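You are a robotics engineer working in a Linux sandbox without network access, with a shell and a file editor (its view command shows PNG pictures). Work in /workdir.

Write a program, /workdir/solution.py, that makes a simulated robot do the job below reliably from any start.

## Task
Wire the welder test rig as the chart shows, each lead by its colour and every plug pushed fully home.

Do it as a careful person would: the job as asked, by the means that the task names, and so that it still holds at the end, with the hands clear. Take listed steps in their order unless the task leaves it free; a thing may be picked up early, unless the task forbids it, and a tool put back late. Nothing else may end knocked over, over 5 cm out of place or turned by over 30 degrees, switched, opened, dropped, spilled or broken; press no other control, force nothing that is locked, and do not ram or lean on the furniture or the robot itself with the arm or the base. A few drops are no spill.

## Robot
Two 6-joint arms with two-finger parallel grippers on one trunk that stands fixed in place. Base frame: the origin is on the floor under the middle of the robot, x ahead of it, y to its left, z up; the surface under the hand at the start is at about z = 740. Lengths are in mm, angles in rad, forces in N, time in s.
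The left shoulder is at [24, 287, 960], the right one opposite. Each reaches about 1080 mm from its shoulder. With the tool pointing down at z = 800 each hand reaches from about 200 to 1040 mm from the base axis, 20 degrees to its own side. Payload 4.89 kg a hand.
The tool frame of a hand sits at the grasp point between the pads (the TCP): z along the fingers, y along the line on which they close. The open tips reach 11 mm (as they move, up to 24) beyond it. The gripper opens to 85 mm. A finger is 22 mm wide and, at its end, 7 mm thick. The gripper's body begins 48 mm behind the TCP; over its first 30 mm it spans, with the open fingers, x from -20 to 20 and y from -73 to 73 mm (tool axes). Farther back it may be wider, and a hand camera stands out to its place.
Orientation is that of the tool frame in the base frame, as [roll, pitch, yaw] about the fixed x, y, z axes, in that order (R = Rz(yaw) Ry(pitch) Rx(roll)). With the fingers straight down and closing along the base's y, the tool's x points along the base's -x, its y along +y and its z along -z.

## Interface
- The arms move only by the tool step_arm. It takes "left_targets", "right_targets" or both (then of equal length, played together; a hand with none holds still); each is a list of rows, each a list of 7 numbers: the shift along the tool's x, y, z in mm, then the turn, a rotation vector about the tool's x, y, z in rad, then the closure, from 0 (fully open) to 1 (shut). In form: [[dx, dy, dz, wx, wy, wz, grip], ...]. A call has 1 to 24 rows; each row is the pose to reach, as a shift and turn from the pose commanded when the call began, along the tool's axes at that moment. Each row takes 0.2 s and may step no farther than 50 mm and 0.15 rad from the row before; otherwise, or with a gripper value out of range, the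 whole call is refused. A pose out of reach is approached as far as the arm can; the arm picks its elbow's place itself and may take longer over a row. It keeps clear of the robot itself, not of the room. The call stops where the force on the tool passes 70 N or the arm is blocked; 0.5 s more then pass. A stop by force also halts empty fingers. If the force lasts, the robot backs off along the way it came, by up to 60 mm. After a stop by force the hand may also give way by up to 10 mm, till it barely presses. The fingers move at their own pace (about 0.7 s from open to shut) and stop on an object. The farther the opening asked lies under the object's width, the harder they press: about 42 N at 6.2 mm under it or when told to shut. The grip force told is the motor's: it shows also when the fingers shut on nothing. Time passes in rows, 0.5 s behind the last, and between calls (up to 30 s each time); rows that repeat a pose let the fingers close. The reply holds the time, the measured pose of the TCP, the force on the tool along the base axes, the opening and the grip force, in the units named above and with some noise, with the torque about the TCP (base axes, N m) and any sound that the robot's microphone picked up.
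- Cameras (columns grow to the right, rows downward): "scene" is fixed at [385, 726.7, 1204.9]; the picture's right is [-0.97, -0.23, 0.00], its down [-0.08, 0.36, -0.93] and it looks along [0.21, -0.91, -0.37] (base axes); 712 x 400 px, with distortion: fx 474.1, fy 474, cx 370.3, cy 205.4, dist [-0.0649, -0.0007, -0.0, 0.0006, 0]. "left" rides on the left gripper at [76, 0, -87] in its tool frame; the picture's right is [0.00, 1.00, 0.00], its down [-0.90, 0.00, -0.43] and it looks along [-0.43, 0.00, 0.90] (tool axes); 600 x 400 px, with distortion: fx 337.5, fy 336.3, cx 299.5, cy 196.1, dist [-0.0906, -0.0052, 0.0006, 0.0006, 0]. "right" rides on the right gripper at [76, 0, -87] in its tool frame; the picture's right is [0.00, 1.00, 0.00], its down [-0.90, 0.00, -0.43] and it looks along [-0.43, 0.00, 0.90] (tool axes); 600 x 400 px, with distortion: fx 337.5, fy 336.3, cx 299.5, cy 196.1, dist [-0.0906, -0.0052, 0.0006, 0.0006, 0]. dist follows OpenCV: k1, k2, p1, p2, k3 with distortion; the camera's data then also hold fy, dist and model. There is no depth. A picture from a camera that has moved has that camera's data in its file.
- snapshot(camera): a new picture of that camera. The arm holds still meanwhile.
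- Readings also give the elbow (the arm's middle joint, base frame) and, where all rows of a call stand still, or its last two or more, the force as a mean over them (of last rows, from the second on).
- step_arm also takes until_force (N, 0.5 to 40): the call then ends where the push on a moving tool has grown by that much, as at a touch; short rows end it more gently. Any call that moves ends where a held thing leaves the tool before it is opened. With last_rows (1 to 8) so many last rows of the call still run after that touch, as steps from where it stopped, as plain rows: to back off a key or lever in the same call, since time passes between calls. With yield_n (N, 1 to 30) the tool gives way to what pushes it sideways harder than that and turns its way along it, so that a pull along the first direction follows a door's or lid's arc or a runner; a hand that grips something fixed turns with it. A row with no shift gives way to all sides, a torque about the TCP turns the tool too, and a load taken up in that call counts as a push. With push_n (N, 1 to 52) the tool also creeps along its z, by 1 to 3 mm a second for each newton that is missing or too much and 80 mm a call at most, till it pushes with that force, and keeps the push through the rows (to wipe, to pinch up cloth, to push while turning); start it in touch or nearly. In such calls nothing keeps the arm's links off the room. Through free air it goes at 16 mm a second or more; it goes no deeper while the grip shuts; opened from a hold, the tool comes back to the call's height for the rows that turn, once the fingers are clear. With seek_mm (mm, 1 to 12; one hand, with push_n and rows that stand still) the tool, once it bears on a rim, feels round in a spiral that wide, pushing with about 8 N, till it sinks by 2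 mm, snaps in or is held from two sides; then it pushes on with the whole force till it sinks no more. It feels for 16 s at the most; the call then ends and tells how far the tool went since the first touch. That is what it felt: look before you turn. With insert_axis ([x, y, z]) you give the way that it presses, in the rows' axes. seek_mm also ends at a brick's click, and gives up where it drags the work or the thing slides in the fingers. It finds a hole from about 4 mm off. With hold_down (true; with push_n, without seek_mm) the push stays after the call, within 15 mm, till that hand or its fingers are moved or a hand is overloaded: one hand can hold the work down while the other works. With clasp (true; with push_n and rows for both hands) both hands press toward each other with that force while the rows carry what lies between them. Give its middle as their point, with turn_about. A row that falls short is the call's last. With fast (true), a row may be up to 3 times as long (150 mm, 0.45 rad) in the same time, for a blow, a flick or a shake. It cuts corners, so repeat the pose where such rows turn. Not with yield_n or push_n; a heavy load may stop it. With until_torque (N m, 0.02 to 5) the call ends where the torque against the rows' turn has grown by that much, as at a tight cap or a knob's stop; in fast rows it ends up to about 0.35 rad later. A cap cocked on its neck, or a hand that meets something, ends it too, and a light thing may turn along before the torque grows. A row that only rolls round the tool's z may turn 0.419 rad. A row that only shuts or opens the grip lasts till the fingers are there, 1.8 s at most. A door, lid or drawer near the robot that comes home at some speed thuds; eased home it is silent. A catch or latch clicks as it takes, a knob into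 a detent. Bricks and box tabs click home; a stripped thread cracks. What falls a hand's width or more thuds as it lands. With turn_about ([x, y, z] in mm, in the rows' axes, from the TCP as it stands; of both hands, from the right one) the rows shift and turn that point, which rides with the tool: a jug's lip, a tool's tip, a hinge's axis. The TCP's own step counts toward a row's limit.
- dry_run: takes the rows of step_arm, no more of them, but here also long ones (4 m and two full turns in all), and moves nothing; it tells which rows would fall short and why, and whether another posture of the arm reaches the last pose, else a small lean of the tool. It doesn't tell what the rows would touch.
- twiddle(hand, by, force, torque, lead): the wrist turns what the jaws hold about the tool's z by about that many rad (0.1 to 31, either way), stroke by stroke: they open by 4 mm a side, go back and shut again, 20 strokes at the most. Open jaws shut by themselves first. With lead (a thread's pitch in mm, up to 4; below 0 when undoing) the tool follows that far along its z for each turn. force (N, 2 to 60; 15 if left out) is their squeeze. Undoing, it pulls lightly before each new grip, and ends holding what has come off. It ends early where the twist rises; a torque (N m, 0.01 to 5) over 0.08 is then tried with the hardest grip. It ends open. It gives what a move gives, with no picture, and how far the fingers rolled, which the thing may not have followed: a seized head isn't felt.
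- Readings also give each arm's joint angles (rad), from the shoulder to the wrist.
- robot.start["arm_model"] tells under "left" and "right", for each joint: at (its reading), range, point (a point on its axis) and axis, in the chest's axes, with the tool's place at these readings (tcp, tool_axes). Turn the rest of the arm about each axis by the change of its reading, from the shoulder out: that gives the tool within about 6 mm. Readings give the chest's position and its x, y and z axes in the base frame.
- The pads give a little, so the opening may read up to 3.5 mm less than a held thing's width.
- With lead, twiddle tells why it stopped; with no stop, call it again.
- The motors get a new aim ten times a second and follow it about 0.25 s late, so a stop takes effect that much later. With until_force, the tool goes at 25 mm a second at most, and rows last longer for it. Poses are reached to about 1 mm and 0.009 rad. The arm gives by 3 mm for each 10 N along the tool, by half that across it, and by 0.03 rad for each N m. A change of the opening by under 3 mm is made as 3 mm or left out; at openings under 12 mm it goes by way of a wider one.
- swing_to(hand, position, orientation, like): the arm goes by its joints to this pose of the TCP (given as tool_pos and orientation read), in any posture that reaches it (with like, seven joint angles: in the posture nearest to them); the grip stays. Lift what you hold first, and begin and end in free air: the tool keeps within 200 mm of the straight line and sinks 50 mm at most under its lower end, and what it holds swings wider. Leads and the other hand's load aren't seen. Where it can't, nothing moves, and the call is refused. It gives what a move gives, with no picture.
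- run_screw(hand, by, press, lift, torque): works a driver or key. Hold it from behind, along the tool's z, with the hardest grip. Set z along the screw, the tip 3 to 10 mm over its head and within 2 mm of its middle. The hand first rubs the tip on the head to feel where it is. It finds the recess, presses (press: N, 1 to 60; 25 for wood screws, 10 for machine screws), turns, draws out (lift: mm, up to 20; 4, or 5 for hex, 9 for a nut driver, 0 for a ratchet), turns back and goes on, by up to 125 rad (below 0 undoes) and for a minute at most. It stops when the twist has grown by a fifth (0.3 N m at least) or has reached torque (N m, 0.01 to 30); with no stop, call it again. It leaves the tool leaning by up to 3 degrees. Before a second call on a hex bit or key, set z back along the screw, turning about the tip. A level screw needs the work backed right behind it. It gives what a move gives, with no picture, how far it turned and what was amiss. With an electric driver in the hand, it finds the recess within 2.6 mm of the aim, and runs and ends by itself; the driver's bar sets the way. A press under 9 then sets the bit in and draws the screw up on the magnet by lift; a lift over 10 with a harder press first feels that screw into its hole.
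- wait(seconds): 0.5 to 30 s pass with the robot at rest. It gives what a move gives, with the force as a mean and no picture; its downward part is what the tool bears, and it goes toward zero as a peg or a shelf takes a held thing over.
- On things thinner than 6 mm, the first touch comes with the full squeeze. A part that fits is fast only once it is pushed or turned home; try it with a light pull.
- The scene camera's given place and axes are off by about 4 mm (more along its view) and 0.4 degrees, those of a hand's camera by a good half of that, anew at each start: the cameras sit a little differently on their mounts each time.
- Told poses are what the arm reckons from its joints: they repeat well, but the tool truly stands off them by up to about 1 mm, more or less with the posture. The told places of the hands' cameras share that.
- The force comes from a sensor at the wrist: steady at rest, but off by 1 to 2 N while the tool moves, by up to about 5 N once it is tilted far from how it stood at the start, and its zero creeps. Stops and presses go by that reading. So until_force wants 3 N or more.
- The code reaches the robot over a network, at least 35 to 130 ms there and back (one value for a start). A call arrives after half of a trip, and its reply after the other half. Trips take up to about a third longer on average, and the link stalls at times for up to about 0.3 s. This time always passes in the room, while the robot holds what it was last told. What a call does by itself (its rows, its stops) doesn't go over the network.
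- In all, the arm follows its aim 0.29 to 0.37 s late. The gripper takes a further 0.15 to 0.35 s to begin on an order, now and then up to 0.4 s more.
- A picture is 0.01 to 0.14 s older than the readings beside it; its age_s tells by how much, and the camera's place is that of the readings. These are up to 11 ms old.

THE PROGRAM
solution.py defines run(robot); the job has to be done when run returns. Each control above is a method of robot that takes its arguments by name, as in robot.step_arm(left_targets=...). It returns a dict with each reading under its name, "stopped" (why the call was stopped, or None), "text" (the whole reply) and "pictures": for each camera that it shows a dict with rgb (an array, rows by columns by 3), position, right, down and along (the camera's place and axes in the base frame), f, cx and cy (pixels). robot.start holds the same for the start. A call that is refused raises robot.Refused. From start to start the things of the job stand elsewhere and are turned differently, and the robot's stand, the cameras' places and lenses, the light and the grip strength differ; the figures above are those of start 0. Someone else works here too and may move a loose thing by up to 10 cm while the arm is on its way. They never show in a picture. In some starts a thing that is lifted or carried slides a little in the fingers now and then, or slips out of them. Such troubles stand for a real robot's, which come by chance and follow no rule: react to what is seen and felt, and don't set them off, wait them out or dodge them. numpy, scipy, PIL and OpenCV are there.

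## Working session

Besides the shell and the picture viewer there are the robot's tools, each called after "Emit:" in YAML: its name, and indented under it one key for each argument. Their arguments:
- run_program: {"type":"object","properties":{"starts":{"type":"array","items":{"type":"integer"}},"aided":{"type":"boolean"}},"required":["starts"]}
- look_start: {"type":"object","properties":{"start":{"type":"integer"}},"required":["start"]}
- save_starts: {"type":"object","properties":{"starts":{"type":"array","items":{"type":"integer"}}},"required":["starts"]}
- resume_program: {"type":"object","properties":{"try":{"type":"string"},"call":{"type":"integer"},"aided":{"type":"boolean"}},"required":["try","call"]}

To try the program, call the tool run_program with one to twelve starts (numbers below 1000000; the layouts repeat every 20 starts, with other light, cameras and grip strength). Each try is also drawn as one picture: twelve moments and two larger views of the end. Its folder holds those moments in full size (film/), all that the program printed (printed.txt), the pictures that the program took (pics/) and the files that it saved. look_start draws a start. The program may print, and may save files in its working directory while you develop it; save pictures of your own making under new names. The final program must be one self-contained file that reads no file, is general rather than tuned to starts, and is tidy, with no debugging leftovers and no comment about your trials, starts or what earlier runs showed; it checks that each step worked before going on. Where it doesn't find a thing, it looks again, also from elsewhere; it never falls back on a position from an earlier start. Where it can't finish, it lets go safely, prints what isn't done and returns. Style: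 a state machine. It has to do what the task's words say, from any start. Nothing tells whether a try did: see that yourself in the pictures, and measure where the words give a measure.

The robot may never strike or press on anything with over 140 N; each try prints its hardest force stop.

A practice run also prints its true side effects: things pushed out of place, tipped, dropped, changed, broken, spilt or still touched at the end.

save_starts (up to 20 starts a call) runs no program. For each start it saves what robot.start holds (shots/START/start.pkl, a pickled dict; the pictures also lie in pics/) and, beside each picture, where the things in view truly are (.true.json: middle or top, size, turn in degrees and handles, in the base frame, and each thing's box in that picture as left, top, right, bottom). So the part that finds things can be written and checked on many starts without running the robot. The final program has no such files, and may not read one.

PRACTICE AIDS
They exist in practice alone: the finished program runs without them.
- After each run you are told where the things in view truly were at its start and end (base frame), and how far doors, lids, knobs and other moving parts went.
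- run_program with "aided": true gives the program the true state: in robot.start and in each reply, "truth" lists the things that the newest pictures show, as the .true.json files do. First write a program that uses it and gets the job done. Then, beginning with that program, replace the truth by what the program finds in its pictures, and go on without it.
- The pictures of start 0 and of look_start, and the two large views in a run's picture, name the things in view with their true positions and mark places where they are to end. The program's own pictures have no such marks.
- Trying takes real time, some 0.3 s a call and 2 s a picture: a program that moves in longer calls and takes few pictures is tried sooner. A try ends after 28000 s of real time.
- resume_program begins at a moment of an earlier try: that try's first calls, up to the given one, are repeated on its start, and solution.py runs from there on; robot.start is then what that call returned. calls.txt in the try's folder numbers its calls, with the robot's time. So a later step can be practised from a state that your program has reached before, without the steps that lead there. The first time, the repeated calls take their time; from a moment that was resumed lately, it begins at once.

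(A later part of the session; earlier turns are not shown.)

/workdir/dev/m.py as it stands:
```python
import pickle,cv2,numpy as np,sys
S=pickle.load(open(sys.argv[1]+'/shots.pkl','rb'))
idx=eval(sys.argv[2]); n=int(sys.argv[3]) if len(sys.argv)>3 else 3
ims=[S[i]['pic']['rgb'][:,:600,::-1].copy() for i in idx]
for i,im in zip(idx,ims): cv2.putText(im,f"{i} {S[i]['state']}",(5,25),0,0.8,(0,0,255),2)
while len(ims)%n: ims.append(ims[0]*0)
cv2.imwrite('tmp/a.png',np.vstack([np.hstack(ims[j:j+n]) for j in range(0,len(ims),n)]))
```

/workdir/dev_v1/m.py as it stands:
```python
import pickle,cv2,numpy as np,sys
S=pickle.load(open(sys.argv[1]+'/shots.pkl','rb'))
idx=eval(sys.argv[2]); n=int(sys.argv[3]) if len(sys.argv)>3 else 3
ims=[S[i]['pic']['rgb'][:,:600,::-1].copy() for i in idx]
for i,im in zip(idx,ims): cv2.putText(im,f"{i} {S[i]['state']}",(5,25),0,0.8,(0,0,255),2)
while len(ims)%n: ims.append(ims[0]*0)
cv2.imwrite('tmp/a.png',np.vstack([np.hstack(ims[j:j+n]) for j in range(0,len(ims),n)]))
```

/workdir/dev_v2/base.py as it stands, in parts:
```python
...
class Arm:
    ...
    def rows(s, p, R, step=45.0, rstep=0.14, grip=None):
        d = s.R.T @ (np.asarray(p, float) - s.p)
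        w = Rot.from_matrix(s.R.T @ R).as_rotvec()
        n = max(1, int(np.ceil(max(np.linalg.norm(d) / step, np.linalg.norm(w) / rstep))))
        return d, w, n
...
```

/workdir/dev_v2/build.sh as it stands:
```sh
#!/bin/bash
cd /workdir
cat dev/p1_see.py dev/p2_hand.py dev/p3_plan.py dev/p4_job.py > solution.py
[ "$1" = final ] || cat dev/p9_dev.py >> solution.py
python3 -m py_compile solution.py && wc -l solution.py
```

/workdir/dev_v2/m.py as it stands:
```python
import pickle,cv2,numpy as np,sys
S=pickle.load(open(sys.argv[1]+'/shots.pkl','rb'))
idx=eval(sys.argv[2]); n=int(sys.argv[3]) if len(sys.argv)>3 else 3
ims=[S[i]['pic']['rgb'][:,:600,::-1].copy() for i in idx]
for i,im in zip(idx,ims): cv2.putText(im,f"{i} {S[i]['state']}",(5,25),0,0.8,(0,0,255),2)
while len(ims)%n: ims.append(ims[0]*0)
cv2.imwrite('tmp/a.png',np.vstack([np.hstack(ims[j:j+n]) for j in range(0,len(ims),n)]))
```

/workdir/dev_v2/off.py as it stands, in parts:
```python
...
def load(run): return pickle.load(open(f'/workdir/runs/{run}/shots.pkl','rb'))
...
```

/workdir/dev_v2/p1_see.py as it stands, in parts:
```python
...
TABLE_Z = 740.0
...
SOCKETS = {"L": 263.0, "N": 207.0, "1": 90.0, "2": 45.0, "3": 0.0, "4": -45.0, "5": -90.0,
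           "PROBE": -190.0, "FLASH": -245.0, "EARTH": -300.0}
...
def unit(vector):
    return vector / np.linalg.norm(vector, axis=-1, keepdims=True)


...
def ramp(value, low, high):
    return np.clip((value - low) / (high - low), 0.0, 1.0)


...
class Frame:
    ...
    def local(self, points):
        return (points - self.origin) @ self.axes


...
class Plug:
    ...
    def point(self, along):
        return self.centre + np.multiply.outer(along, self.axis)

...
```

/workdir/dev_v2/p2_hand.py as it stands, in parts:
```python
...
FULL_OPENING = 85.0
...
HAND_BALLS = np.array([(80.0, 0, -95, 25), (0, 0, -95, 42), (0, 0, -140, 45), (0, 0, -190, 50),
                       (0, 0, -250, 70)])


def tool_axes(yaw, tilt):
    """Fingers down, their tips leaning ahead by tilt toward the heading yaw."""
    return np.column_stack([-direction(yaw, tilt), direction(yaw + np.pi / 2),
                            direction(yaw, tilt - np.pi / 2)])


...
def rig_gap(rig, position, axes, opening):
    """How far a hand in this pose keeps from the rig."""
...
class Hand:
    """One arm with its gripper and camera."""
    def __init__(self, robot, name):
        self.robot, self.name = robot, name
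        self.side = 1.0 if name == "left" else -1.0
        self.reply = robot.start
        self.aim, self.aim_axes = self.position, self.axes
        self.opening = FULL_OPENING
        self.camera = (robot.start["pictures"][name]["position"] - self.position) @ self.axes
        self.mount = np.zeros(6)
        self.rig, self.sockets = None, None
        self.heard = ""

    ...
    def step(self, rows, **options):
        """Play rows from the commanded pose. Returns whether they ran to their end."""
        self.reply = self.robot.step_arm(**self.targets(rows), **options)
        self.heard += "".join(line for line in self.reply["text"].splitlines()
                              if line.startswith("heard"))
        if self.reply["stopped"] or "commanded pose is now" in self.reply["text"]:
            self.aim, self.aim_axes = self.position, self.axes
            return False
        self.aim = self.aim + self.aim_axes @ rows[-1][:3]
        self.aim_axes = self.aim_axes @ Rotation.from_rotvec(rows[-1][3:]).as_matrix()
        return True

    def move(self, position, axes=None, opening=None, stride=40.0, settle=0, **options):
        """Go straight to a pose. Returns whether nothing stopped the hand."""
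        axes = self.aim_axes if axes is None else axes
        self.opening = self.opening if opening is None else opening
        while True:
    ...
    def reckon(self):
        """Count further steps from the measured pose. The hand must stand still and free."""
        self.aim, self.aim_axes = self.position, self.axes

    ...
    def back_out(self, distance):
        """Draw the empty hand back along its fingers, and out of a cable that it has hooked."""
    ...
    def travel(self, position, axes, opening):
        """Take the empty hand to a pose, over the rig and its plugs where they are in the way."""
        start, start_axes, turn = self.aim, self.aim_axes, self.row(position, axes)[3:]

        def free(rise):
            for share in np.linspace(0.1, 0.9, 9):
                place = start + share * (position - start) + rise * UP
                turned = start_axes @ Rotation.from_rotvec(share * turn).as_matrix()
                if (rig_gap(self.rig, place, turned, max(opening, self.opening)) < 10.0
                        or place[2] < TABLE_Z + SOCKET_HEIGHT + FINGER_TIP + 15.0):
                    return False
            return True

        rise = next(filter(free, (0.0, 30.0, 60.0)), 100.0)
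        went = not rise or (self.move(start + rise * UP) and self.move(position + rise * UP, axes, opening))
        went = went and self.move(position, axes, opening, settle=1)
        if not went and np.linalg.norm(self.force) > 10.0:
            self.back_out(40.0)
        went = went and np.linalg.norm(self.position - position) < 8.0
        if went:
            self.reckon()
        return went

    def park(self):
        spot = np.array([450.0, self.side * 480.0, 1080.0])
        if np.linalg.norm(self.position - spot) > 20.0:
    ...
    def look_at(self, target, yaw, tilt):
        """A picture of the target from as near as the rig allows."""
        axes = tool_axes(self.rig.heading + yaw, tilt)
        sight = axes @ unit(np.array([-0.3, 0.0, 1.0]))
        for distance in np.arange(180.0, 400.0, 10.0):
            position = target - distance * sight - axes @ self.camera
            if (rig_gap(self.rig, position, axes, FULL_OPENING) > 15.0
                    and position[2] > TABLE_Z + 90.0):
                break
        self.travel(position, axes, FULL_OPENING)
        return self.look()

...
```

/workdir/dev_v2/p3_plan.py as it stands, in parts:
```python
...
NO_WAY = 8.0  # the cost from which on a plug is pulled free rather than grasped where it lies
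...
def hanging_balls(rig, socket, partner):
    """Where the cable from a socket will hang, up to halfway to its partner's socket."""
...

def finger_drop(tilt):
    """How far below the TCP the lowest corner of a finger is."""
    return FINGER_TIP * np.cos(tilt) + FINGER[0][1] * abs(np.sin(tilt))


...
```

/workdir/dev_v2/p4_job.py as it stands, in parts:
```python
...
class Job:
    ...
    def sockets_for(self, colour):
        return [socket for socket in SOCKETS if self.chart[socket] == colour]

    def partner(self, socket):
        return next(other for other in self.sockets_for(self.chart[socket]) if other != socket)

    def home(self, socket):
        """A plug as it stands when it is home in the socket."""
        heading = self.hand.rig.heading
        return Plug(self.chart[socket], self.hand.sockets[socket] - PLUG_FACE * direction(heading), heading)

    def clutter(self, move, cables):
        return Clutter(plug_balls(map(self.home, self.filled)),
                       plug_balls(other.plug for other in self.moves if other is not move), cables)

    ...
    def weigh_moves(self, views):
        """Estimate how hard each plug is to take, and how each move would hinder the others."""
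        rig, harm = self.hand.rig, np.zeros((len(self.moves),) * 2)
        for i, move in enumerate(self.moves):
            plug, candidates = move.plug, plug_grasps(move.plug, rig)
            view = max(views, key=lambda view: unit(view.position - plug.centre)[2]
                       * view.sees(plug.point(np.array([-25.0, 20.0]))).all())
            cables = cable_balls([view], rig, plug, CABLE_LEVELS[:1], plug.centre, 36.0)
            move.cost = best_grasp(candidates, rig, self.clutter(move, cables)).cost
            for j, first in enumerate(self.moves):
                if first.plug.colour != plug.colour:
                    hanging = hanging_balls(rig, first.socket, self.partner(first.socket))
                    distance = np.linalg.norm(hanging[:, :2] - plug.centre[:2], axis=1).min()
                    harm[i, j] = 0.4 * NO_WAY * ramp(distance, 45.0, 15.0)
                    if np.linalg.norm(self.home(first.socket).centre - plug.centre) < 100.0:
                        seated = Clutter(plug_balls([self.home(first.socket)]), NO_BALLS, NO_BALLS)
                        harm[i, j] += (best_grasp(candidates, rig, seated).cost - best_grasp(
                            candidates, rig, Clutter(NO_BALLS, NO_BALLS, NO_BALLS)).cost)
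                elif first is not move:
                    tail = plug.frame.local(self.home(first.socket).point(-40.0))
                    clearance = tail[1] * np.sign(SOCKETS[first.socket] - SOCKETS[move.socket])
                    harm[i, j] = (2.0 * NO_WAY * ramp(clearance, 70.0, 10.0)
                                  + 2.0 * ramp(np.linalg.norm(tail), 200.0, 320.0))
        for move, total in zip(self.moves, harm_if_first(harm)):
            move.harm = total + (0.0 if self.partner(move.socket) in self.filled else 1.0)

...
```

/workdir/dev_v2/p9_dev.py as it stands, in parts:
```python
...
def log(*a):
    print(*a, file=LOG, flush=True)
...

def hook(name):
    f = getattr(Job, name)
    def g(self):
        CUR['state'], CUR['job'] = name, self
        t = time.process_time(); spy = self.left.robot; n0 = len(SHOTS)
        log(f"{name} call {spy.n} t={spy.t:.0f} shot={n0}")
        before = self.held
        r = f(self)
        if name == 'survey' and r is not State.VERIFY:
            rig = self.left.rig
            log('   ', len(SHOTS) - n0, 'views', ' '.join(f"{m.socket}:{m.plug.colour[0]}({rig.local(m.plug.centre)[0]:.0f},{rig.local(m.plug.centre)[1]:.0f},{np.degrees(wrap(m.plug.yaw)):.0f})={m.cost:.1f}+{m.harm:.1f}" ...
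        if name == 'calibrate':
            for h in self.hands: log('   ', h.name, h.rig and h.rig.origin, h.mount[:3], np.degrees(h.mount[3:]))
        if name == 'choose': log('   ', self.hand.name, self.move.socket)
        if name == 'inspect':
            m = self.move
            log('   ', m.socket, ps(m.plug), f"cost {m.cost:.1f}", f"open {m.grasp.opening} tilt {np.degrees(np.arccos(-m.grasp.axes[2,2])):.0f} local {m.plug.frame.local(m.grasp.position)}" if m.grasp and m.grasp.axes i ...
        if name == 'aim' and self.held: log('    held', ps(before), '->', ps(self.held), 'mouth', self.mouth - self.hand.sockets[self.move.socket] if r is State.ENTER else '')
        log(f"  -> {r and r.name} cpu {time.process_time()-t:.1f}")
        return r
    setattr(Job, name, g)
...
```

View /workdir/tmp/a.png

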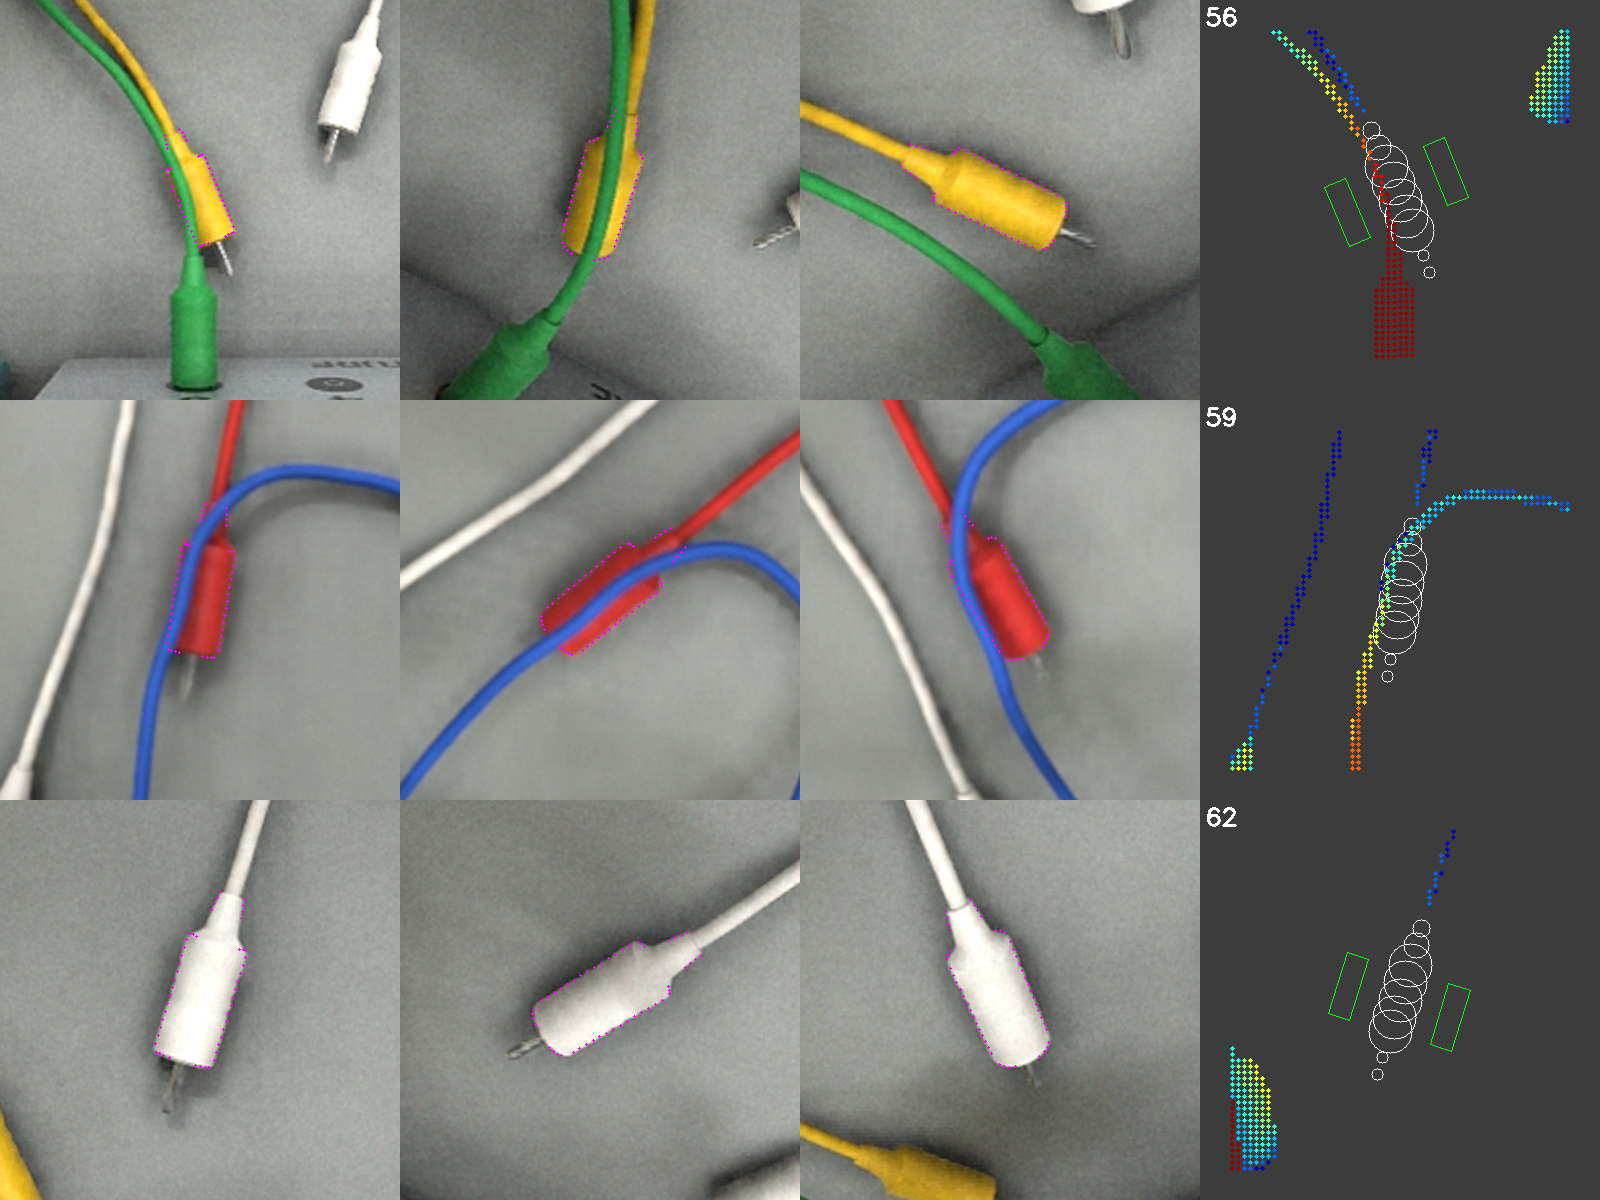

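```bash
cd /workdir; sed -n 860,935p runs/010_start4/log.txt | cut -c1-250
```

```text
    shot 163 call 564 right
    TRAVEL short right [ 785.6 -110.3  854.1] [ 784.  -111.1  824.8] 
    shot 164 call 568 right
    TRAVEL short right [ 784.9 -106.2  854.1] [ 783.5 -106.8  824.5] 
    shot 165 call 570 right
    4 yellow[ 786.7 -105.9  748.6] y23 p-0.3 s0.68 cost 8.0 
  -> CHOOSE cpu 1.4
choose call 570 t=918 shot=166
    TRAVEL short right [ 450. -480. 1080.] [ 447.5 -479.3 1052. ] 
    left L
  -> PULL_FREE cpu 0.0
pull_free call 571 t=923 shot=166
      #572 l [666.4 101.8 833.3] F[ 1.6  0.3 -1.1] w84.7   
    shot 166 call 573 left
      #574 l [623.5 102.7 838.7] F[-0.9  0.  -0.2] w84.7   
    shot 167 call 575 left
      #576 l [623.9  97.7 837.4] F[-0.6 -0.5 -0.5] w84.7   
    shot 168 call 577 left
      #578 l [649.5  91.4 855.7] F[ 0.3  0.  -0.7] w19.9   
      #579 l [649.9  91.3 772.2] F[-0.6  0.4 -0.5] w19.9   
      #580 l [648.7  91.1 768.9] F[ 0.3  0.3 -0.7] w19.9   
      #581 l [648.7  91.2 765.8] F[ 0.2  0.3 -0.7] w19.9   
      #582 l [648.7  91.3 765.9] F[ 0.5  0.  -0.7] w3.1   
      #583 l [648.6  91.3 772.1] F[-0.3 -0.1 -0.9] w3.1   
      #584 l [589.2  90.7 771.9] F[ 0.2 -0.3 -0.2] w3.1   
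      #585 l [589.3  90.7 771.8] F[ 0.  -0.3 -0.2] w11.2   
      #586 l [588.6  90.9 871.4] F[ 0.2 -0.3 -0.1] w11.2   
  -> SURVEY cpu 0.5
survey call 586 t=954 shot=169
    shot 169 call 588 left
    TRAVEL short right [ 726.  -214.1  976.9] [ 724.8 -214.3  947.5] 
    shot 170 call 590 right
    2 views L:r(-198,136,45)=0.0+0.0 4:y(-59,-87,22)=0.8+3.2 PROBE:w(-86,-58,-10)=1.3+0.0
  -> CHOOSE cpu 0.8
choose call 590 t=959 shot=171
    TRAVEL short right [ 450. -480. 1080.] [ 447.7 -479.1 1051.5] 
    left L
  -> INSPECT cpu 0.0
inspect call 591 t=963 shot=171
    shot 171 call 593 left
    shot 172 call 595 left
    shot 173 call 597 left
    L red[647.8 115.8 747.5] y45 p-0.9 s0.88 cost -0.7 open 28.0 tilt 14 local [-12.4   0.   19.4]
  -> CHOOSE cpu 1.8
choose call 597 t=970 shot=174
    TRAVEL short right [ 450. -480. 1080.] [ 447.6 -479.1 1051.5] 
    left L
  -> GRASP cpu 0.0
grasp call 598 t=973 shot=174
      #599 l [626.8  94.8 835.3] F[-0.1  1.1 -0.3] w28.0   
    shot 174 call 600 left
      #601 l [637.6 106.3 773.4] F[-1.3  0.7  0.5] w28.0   
      #602 l [638.5 106.7 770. ] F[-0.7 -0.6  0.1] w28.0   
      #603 l [639.6 107.  766.8] F[-0.5  0.6  0. ] w28.0   
      #604 l [639.6 106.9 766.8] F[0.4 0.  0. ] w14.7   
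  -> CARRY cpu 0.1
carry call 604 t=983 shot=175
      #605 l [639.8 107.1 771. ] F[-1.1  0.6 -0.8] w14.7   
      #606 l [626.3  94.4 778.5] F[-0.9  0.5 -0.3] w14.7   
      #607 l [626.   94.6 823.6] F[-0.4  0.3 -0.4] w14.7   
      #608 l [754.3 242.5 823.2] F[-1.4  0.2  0.1] w14.7   
      #609 l [774.  242.4 823.2] F[-1.8  0.1  0.3] w14.7   
      #610 l [782.7 242.5 802. ] F[-1.8  0.5  0.3] w14.7   
  -> AIM cpu 0.0
aim call 610 t=1000 shot=175
    shot 175 call 611 left
    held red[-7.   0.  21.6] y180 p15.0 s0.88 -> red[-8.5 -0.  22.9] y180 p15.7 s0.96 mouth [ 0.  -0.2  0.5]
  -> ENTER cpu 0.1
enter call 611 t=1000 shot=176
      #612 l [797.2 243.1 802.1] F[-2.1  0.3  0.1] w14.7 d=-19.5  
      #613 l [801.8 242.6 802.4] F[-1.9  0.  -0.2] w14.7 d=-4.8  
      #614 l [803.9 242.3 802.7] F[-2.6  0.1 -0.5] w14.7 d=-0.0  
      #615 l [804.8 242.7 801.6] F[-5.9  1.1 -1.2] w14.7 d=2.1  
      #616 l [806.7 243.1 800.8] F[-3.7  1.  -4.5] w14.7 d=2.8  
      #617 l [808.1 242.9 801. ] F[-7.   1.1 -4.3] w14.7 d=4.7  
      #618 l [811.1 242.9 801.5] F[-6.6  3.  -3.6] w14.7 d=6.1  
```

```bash
cd /workdir; cat > dev/s.py <<'E'
"""one line per attempt"""
import sys,re
for run in sys.argv[1:]:
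    print('==',run)
    L=open(f'/workdir/runs/{run}/log.txt').read().split('\n')
    out='';st=None;n=0;maxf=0
    import numpy as np
    for l in L:
        m=re.match(r'(\w+) call (\d+) t=(\d+) shot=(\d+)',l)
        if m:
            st=m[1];n=0;maxf=0
            if st=='survey': print(out); out=f"[{m[2]}|s{m[4]}]"
            if st in('pull_free','regrip','put_down','verify','finish'): out+=f" {st.upper()}@{m[2]}s{m[4]}"
            if st=='inspect': sh=m[4]
            continue
        if l.startswith('      #'):
            n+=1; f=re.search(r'F\[(.*?)\]',l); maxf=max(maxf,np.linalg.norm([float(x) for x in f[1].split()]))
            if 'STOP' in l: out+=f" STOP({st}{l.split()[0]})"
            if 'heard' in l: out+=' '+re.search(r"heard: ([^']*)",l)[1][:12]
        elif 'views' in l and not l.strip().startswith('2 views'): out+=' '+l.split()[0]+'views'
        elif st=='inspect' and 'cost' in l:
            w=l.split(); out+=f" <{w[0]} s{sh} "+re.search(r' (y-?\d+)',l)[1]+' '+re.search(r' (s[\d.]+)',l)[1]+' c'+re.search(r'cost (\S+)',l)[1]+'>'
        elif 'TRAVEL' in l or 'MISMATCH' in l: out+=' '+l.split()[0]
        elif 'held' in l:
            a=re.findall(r'\[(.*?)\] y\S+ p(\S+) s(\S+)',l); d=np.array(a[1][0].split(),float)-np.array(a[0][0].split(),float)
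            out+=f" held d({d[0]:.1f},{d[2]:.1f},{float(a[1][1])-float(a[0][1]):.0f}) s{a[1][2]}"
        elif 'standoff' in l: out+=' so'+l.split()[-1]
        elif l.startswith('  ->'):
            nx=l.split()[1]
            if st in('enter','push'): out+=f" {st}{n}/{maxf:.0f}N"
            if st in('grasp','carry','aim','enter') and nx in('SURVEY','PUT_DOWN'): out+=f" {st.upper()}-FAIL"
        elif l.startswith('real'): out+=' '+l[:9]
    print(out)
E
python dev/s.py 010_start1 010_start2 010_start3
```

```text
== 010_start1

[30|s14] <EARTH s16 y11 s0.89 c-1.0> held d(-0.2,0.3,0) s0.80 enter7/7N snap push8/25N so-1.6
[72|s22] <5 s24 y66 s0.70 c-1.0> held d(1.1,0.5,0) s0.84 enter7/10N snap push7/25N so0.9
[113|s30] <FLASH s32 y5 s0.83 c0.8> held d(0.5,-0.8,3) s0.73 enter7/8N snap push6/17N so-0.6
[153|s38] <PROBE s40 y3 s0.88 c1.4> held d(1.8,-0.5,-4) s0.70 enter9/11N snap push9/23N so-1.2
[200|s46] <3 s48 y40 s0.86 c-1.0> held d(0.6,0.1,0) s0.80 enter7/10N snap push7/23N so0.5
[243|s54] <2 s56 y6 s0.85 c-1.0> held d(0.2,0.4,0) s0.76 enter7/8N snap push7/22N so0.4
[284|s62] <1 s64 y12 s0.90 c-1.0> held d(0.3,0.0,1) s0.80 enter6/5N snap push7/17N so-0.4
[324|s70] <L s72 y36 s0.95 c-1.0> held d(0.4,0.4,0) s0.76 enter7/8N snap push7/22N so0.0
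[365|s78] <N s80 y63 s0.59 c-1.0> held d(1.1,0.2,3) s0.76 enter8/11N snap push6/21N so-0.2
[406|s86] <4 s88 y52 s0.88 c8.0> PULL_FREE@417s91
[432|s94] <4 s96 y84 s0.96 c-1.0> held d(0.5,0.1,1) s0.84 enter7/8N snap push6/17N so0.2
[472|s102] VERIFY@472s102 so-0.2 so-0.2 so0.4 so0.4 so0.5 so0.3 so0.5 so-0.5 so-0.4 so-1.1 FINISH@482s106 real 960.
== 010_start2

[30|s14] <4 s16 y4 s0.95 c-1.0> held d(-0.2,0.3,0) s0.84 enter7/5N snap push7/19N so-1.0
[71|s22] <5 s24 y14 s0.94 c-1.0> held d(-0.5,0.0,0) s0.84 enter7/6N snap push6/12N so-0.7
[111|s30] <FLASH s32 y-16 s0.94 c-1.0> held d(-0.1,-0.2,1) s0.88 enter7/10N snap push7/23N so-0.3
[152|s38] <EARTH s40 y-54 s0.95 c-1.0> held d(-0.3,0.4,1) s0.80 enter7/6N snap push6/16N so-0.5
[192|s46] <PROBE s48 y-6 s0.97 c-1.0> held d(0.0,-0.4,1) s0.84 enter7/8N snap push8/23N so-0.8
[234|s54] <3 s56 y55 s0.96 c-1.0> held d(0.4,0.2,2) s0.68 enter7/9N snap push8/28N so-0.6
[276|s62] <1 s64 y-26 s0.89 c-1.0> held d(-1.0,0.2,0) s0.80 enter6/4N snap push8/17N so-0.8
[317|s70] <N s72 y46 s0.93 c-1.0> held d(0.2,0.4,-0) s0.84 enter7/4N snap push7/17N so-0.5
[358|s78] <L s80 y-40 s0.84 c6.4> held d(-1.4,0.6,-1) s0.92 enter19/15N snap push10/28N so-0.3
[415|s86] <2 s88 y-51 s0.94 c-1.0> held d(-1.0,0.1,1) s0.84 enter7/7N snap push9/26N so-1.1
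[458|s94] VERIFY@458s94 so-0.7 so-0.7 so-0.6 so-0.7 so-0.4 so-0.5 so-0.4 so-0.4 so-0.2 so-0.3 FINISH@468s98 real 897.
== 010_start3

[30|s14] <L s16 y-8 s0.94 c-0.1> held d(-1.1,0.3,0) s0.80 enter7/7N snap push7/22N so-0.4
[71|s22] <EARTH s24 y17 s0.86 c-1.0> held d(0.1,0.4,0) s0.76 enter6/5N snap push7/18N so-0.6
[111|s30] <4 s32 y-5 s0.93 c-1.0> held d(-1.4,2.8,-2) s0.81 enter7/7N snap push8/22N so-0.6
[153|s38] <5 s40 y43 s0.83 c-1.0> held d(0.5,0.2,0) s0.86 enter7/7N snap push6/15N so-0.4
[193|s46] <FLASH s48 y-13 s0.93 c-1.0> held d(-0.5,0.6,0) s0.72 enter7/9N snap push7/25N so-0.6
[234|s54] <PROBE s56 y-54 s0.93 c-1.0> STOP(carry#255) held d(-0.6,-0.1,1) s0.68 enter7/7N snap push6/17N so-0.6
[274|s62] <2 s64 y-49 s0.89 c-1.0> held d(-1.5,0.2,2) s0.76 enter7/7N snap push8/23N so-0.8
[316|s70] <3 s72 y86 s0.87 c-0.4> STOP(carry#337) held d(-2.2,2.6,0) s0.56 enter7/9N snap push13/44N so-0.6
[363|s78] <1 s80 y-18 s0.86 c0.6> <N s83 y-2 s0.85 c1.7> held d(-0.9,0.6,2) s0.99 enter6/6N snap push8/20N so-0.4
[416|s89] <N s91 y19 s0.83 c4.8> held d(-0.2,0.4,-0) s0.61 enter7/11N snap push7/25N so-0.9
[457|s97] VERIFY@457s97 so-0.2 so-0.6 so-0.9 so-0.1 so-0.3 so-0.3 so-0.2 so-0.3 so-0.1 so-0.4 FINISH@466s101 real 978.
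```

```bash
cd /workdir; python dev/m.py runs/010_start3 "[14,22,62,63,70,71,78,89,97,98,99,100]" 3; grep -n "#25[2-9]\|#33[3-9]\|#34" runs/010_start3/log.txt | cut -c1-220
```

```text
353:      #252 r [679.6  -4.2 771.9] F[-0.4  0.8 -1.1] w14.8   
354:      #253 r [669.   10.9 779.9] F[ 0.1  0.5 -0.5] w14.8   
355:      #254 r [669.5  10.8 825.3] F[-0.2  0.6 -0.9] w14.8   
356:      #255 r [ 695.7 -155.3  824.7] F[ 0.1  0.  -1.1] w14.8  STOP stopped in row 19 (right hand): the force on the tool changed by as much as was asked; the commanded pose now lies on the row's li 
357:      #256 r [ 733.6 -257.9  824.9] F[-0.3  0.8 -0.6] w14.8   
358:      #257 r [ 740.8 -257.6  802.8] F[ 0.1  0.4 -0.5] w14.8   
365:      #259 r [ 757.9 -258.6  802.5] F[-0.2  0.4 -0.9] w14.8 d=-21.1  
472:      #333 r [702.   50.4 766.6] F[0.4 0.  0.3] w14.8   
475:      #334 r [702.1  50.2 770.5] F[ 0.2 -0.5 -0.5] w14.8   
476:      #335 r [701.3  32.6 780.3] F[ 0.1  0.  -0.3] w14.8   
477:      #336 r [701.2  32.3 823.1] F[ 0.  -0.2 -0.5] w14.8   
478:      #337 r [710.  -39.7 821.6] F[ 1.1  2.2 -0.1] w14.8  STOP stopped in row 10 (right hand): the force on the tool changed by as much as was asked; the commanded pose now lies on the row's li 
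479:      #338 r [731.6 -67.1 822.7] F[ 1.4  7.4 -1.6] w14.8   
480:      #339 r [739.4 -68.7 800.5] F[ 0.5  3.3 -0.3] w14.8   
487:      #341 r [753.7 -69.2 801.7] F[-0.5  1.7 -0.8] w14.8 d=-19.1  
488:      #342 r [758.6 -69.2 801.8] F[-0.7  2.4 -0.5] w14.4 d=-4.8  
489:      #343 r [760.5 -68.7 802. ] F[-0.9  1.2 -0.6] w14.4 d=0.1  
490:      #344 r [762.1 -69.  801.4] F[-1.4  1.4 -1.2] w14.4 d=2.0  
491:      #345 r [763.2 -69.2 800.6] F[-4.2  1.7 -2.2] w14.4 d=3.6  
492:      #346 r [765.1 -69.2 800.1] F[-4.5 -0.1 -3.1] w14.4 d=4.6  
493:      #347 r [766.  -69.4 800.4] F[-7.8 -0.7 -3.7] w14.4 d=6.5  
496:      #348 r [768.3 -69.4 800.3] F[-6.3  1.7 -2.7] w14.4 d=7.3  
497:      #349 r [769.1 -69.6 800.3] F[-8.7 -0.4 -2.2] w14.4 d=9.7  
```

View /workdir/tmp/a.png

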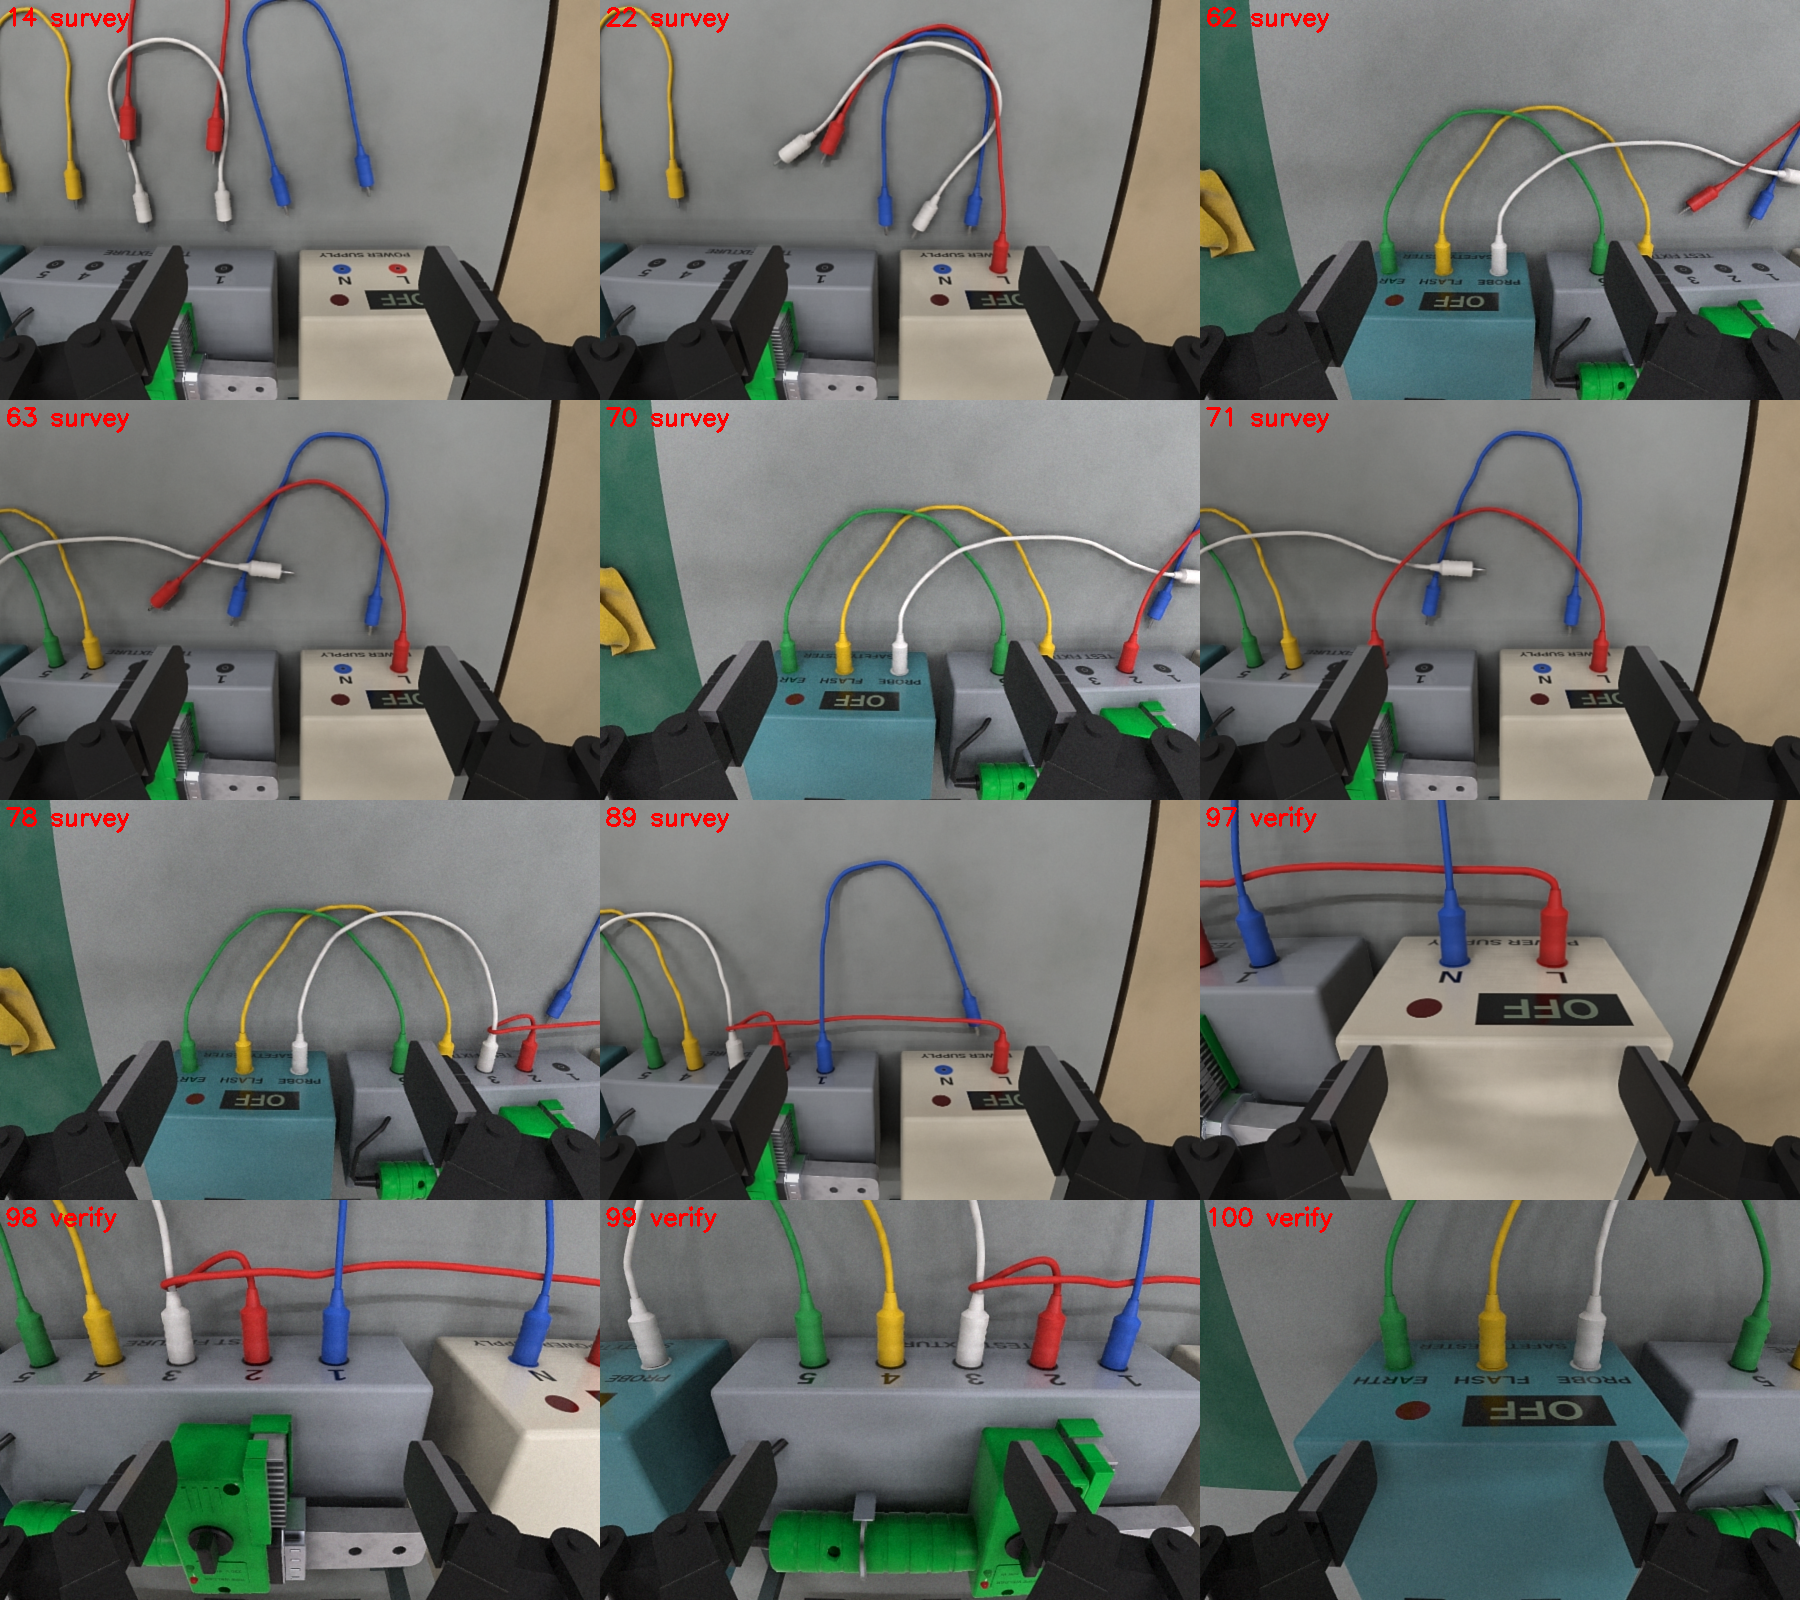

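```bash
cd /workdir; python - <<'E'
import pickle,glob
for f in sorted(glob.glob('shots/*/start.pkl'))[:20:3]:
    s=pickle.load(open(f,'rb')); print(f,s['chest position'],s['chest axes'][0],s['arm_model']['left']['point'][0],s['left_tool_pos'],s['right_tool_pos'])
print(s.keys())
E
python - <<'E'
import re
p='/workdir/dev/p2_hand.py'; s=open(p).read()
s=s.replace('''                       (0, 0, -250, 70)])
''','''                       (0, 0, -250, 70)])
WRIST_BACK = 242.0  # from the TCP to where the last two joints' axes meet
EASY_REACH = 865.0  # of that point from the arm's first joint, with room left to lift the hand
''')
s=s.replace('''        self.opening = FULL_OPENING
        self.camera''','''        self.opening = FULL_OPENING
        self.shoulder = np.add(robot.start["chest position"], robot.start["arm_model"][name]["point"][0])
        self.camera''')
s=s.replace('''        if self.reply["stopped"] or "commanded pose is now" in self.reply["text"]:
            self.aim, self.aim_axes = self.position, self.axes
            return False
        self.aim = self.aim + self.aim_axes @ rows[-1][:3]
        self.aim_axes = self.aim_axes @ Rotation.from_rotvec(rows[-1][3:]).as_matrix()
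        return True
''','''        self.aim = self.aim + self.aim_axes @ rows[-1][:3]
        self.aim_axes = self.aim_axes @ Rotation.from_rotvec(rows[-1][3:]).as_matrix()
        give = 7.0 + 0.35 * np.linalg.norm(self.force)
        if self.reply["stopped"] or np.linalg.norm(self.position - self.aim) > give:
            self.reckon()
            return False
        return True
''')
s=s.replace('''        if not went and np.linalg.norm(self.force) > 10.0:
            self.back_out(40.0)
        went = went and np.linalg.norm(self.position - position) < 8.0
        if went:
            self.reckon()
        return went
''','''        if went:
            self.reckon()
        elif np.linalg.norm(self.force) > 10.0:
            self.back_out(40.0)
        return went
''')
s=s.replace('''        """A picture of the target from as near as the rig allows."""
        axes = tool_axes(self.rig.heading + yaw, tilt)
        sight = axes @ unit(np.array([-0.3, 0.0, 1.0]))
        for distance in np.arange(180.0, 400.0, 10.0):
            position = target - distance * sight - axes @ self.camera
            if (rig_gap(self.rig, position, axes, FULL_OPENING) > 15.0
                    and position[2] > TABLE_Z + 90.0):
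                break
''','''        """A picture of the target from as near as the rig allows, leaning more if it is far."""
        for lean, distance in itertools.product(np.arange(tilt, 0.7, 0.1), range(180, 400, 10)):
            axes = tool_axes(self.rig.heading + yaw, lean)
            position = target - axes @ (self.camera + distance * unit(np.array([-0.3, 0.0, 1.0])))
            stretch = np.linalg.norm(position - WRIST_BACK * axes[:, 2] - self.shoulder)
            if (stretch < EASY_REACH and position[2] > TABLE_Z + 90.0
                    and rig_gap(self.rig, position, axes, FULL_OPENING) > 15.0):
                break
''')
open(p,'w').write(s)
p='/workdir/dev/p9_dev.py'; s=open(p).read()
s=s.replace('''def hook(name):''','''_step = Hand.step
def step(self, rows, **o):
    want = self.aim + self.aim_axes @ rows[-1][:3]
    r = _step(self, rows, **o)
    if not r and not self.reply['stopped']: log('    MISMATCH', self.robot.n, want, self.position, self.reply['text'][:400].replace('\\n', ' | '))
    return r
Hand.step = step

def hook(name):''')
open(p,'w').write(s)
E
```

```text
shots/0/start.pkl [0.1, -0.0, 959.9] [1.0, -0.0002, 0.0] [60.0, 420.0, 0.0] [629.9, 127.0, 1041.8] [595.2, -395.9, 1111.4]
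shots/11/start.pkl [-0.2, -0.1, 960.1] [1.0, 0.0, 0.0] [60.0, 420.0, 0.0] [588.8, 360.4, 1120.0] [534.8, -169.8, 1133.7]
shots/14/start.pkl [-0.1, 0.0, 960.0] [1.0, -0.0002, 0.0] [60.0, 420.0, 0.0] [552.1, 95.2, 1069.7] [614.1, -315.3, 1038.1]
shots/17/start.pkl [-0.1, -0.0, 960.0] [1.0, -0.0002, 0.0] [60.0, 420.0, 0.0] [526.7, 352.1, 1141.4] [528.1, -189.3, 1043.0]
shots/2/start.pkl [0.0, -0.0, 959.9] [1.0, 0.0, 0.0] [60.0, 420.0, 0.0] [552.4, 92.5, 1124.1] [513.7, -321.5, 1060.0]
shots/5/start.pkl [0.0, -0.0, 960.1] [1.0, -0.0002, 0.0] [60.0, 420.0, 0.0] [583.7, 163.3, 1088.9] [548.3, -279.6, 1106.5]
shots/8/start.pkl [-0.0, -0.0, 960.2] [1.0, -0.0002, 0.0] [60.0, 420.0, 0.0] [584.9, 198.4, 1081.1] [557.2, -263.4, 1130.3]
dict_keys(['stopped', 'text', 'time_s', 'left_tool_pos', 'left_orientation', 'left_contact_force', 'left_wrist_torque', 'left_gripper_width', 'left_finger_force', 'left_joint angles', 'left_elbow', 'right_tool_pos', 'right_orientation', 'right_contact_force', 'right_wrist_torque', 'right_gripper_width', 'right_finger_force', 'right_joint angles', 'right_elbow', 'chest position', 'chest axes', 'pictures', 'arm_model'])
```

```bash
cd /workdir; python - <<'E'
p='/workdir/dev/p3_plan.py'; s=open(p).read()
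s=s.replace('''def finger_drop(tilt):''','''def within_arch(rig, sockets, point):
    """How surely a point lies between the rig and the lead that joins these sockets."""
    arch = rig.local(np.vstack([hanging_balls(rig, *ends)[:, :3] for ends in (sockets, sockets[::-1])]))
    x, y, _ = rig.local(point)
    sides = [SOCKETS[socket] for socket in sockets]
    order = np.argsort(arch[:, 1])
    depth = min(y - min(sides), max(sides) - y, x - np.interp(y, arch[order, 1], arch[order, 0]))
    return ramp(depth, -15.0, 15.0)


def finger_drop(tilt):''')
open(p,'w').write(s)
p='/workdir/dev/p4_job.py'; s=open(p).read()
s=s.replace('''            for j, first in enumerate(self.moves):
                if first.plug.colour != plug.colour:
''','''            ends = [end.point(-27.0) for end in (plug, self.home(move.socket), self.other_end(move))]
            for j, first in enumerate(self.moves):
                if first.plug.colour != plug.colour:
''')
s=s.replace('''                    harm[i, j] = 0.4 * NO_WAY * ramp(distance, 45.0, 15.0)
''','''                    here, there, other = (within_arch(rig, self.sockets_for(first.plug.colour), end)
                                          for end in ends)
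                    hooked = abs(here - there) * abs(here - other)
                    harm[i, j] = 0.4 * NO_WAY * (ramp(distance, 45.0, 15.0) + hooked)
''')
s=s.replace('''    def clutter(self, move, cables):''','''    def other_end(self, move):
        """The plug at the other end of a move's lead, loose or seated."""
        socket = self.partner(move.socket)
        return next((other.plug for other in self.moves if other.socket == socket), self.home(socket))

    def clutter(self, move, cables):''')
open(p,'w').write(s)
E
dev/build.sh; cat dev/t9.py
```

```text
1482 solution.py
exec(open('/workdir/dev/off.py').read())
S=load('009_start1')
chart=dict(zip(SOCKETS,'red blue blue red white yellow green white yellow green'.split()))
class H(Hand):
    def park(s): pass
def job_for(i):
    xs=S[i:i+2]; j=Job.__new__(Job); hs={x['hand']:hand_of(x) for x in xs}
    for h in hs.values():
        h.look_from=(lambda h: lambda *a: h.look())(h); h.park=lambda:None
    j.left,j.right=j.hands=hs['left'],hs['right']; j.hand=j.left; j.chart=chart; j.filled=set(xs[0]['seated']); j.failures=[]
    return j
for i,x in enumerate(S):
    if x['state']=='survey' and S[i-1]['state']!='survey':
        j=job_for(i); t=time.time(); j.survey(); rig=j.left.rig
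        print(i,round(time.time()-t,1),' '.join(f"{m.socket}:{m.plug.colour[0]}({rig.local(m.plug.centre)[0]:.0f},{rig.local(m.plug.centre)[1]:.0f},{np.degrees(wrap(m.plug.yaw)):.0f})={m.cost:.1f}+{m.harm:.1f}" for m in j.moves))
for i,x in enumerate(S):
    if x['state']=='inspect' and S[i-1]['state']!='inspect':
        ys=[y for y in S[i:i+3] if y['state'] in('inspect','grasp')]
        hs=[hand_of(y) for y in ys]; vs=[h.look() for h in hs]; e=Plug(*x['plug']); rig=hs[0].rig; t=time.time()
        p=locate_plug(vs,rig,e); c=cable_balls(vs,rig,p,CABLE_LEVELS,p.centre,56.); g=best_grasp(plug_grasps(p,rig),rig,Clutter(NO_BALLS,NO_BALLS,c))
        path=trace_cable(vs,rig,p)
        cg=best_grasp(cable_grasps(path,rig),rig,Clutter(NO_BALLS,NO_BALLS,NO_BALLS),4)
        print(i,ps(p),len(c),np.histogram(c[:,2]-740,[0,5,15,25,50])[0],round(g.cost,1),g.opening,len(path),cg.position is not None and best_pull(p,path,cg.position,rig,Clutter(NO_BALLS,NO_BALLS,c)),round(time.time()-t,1))
```

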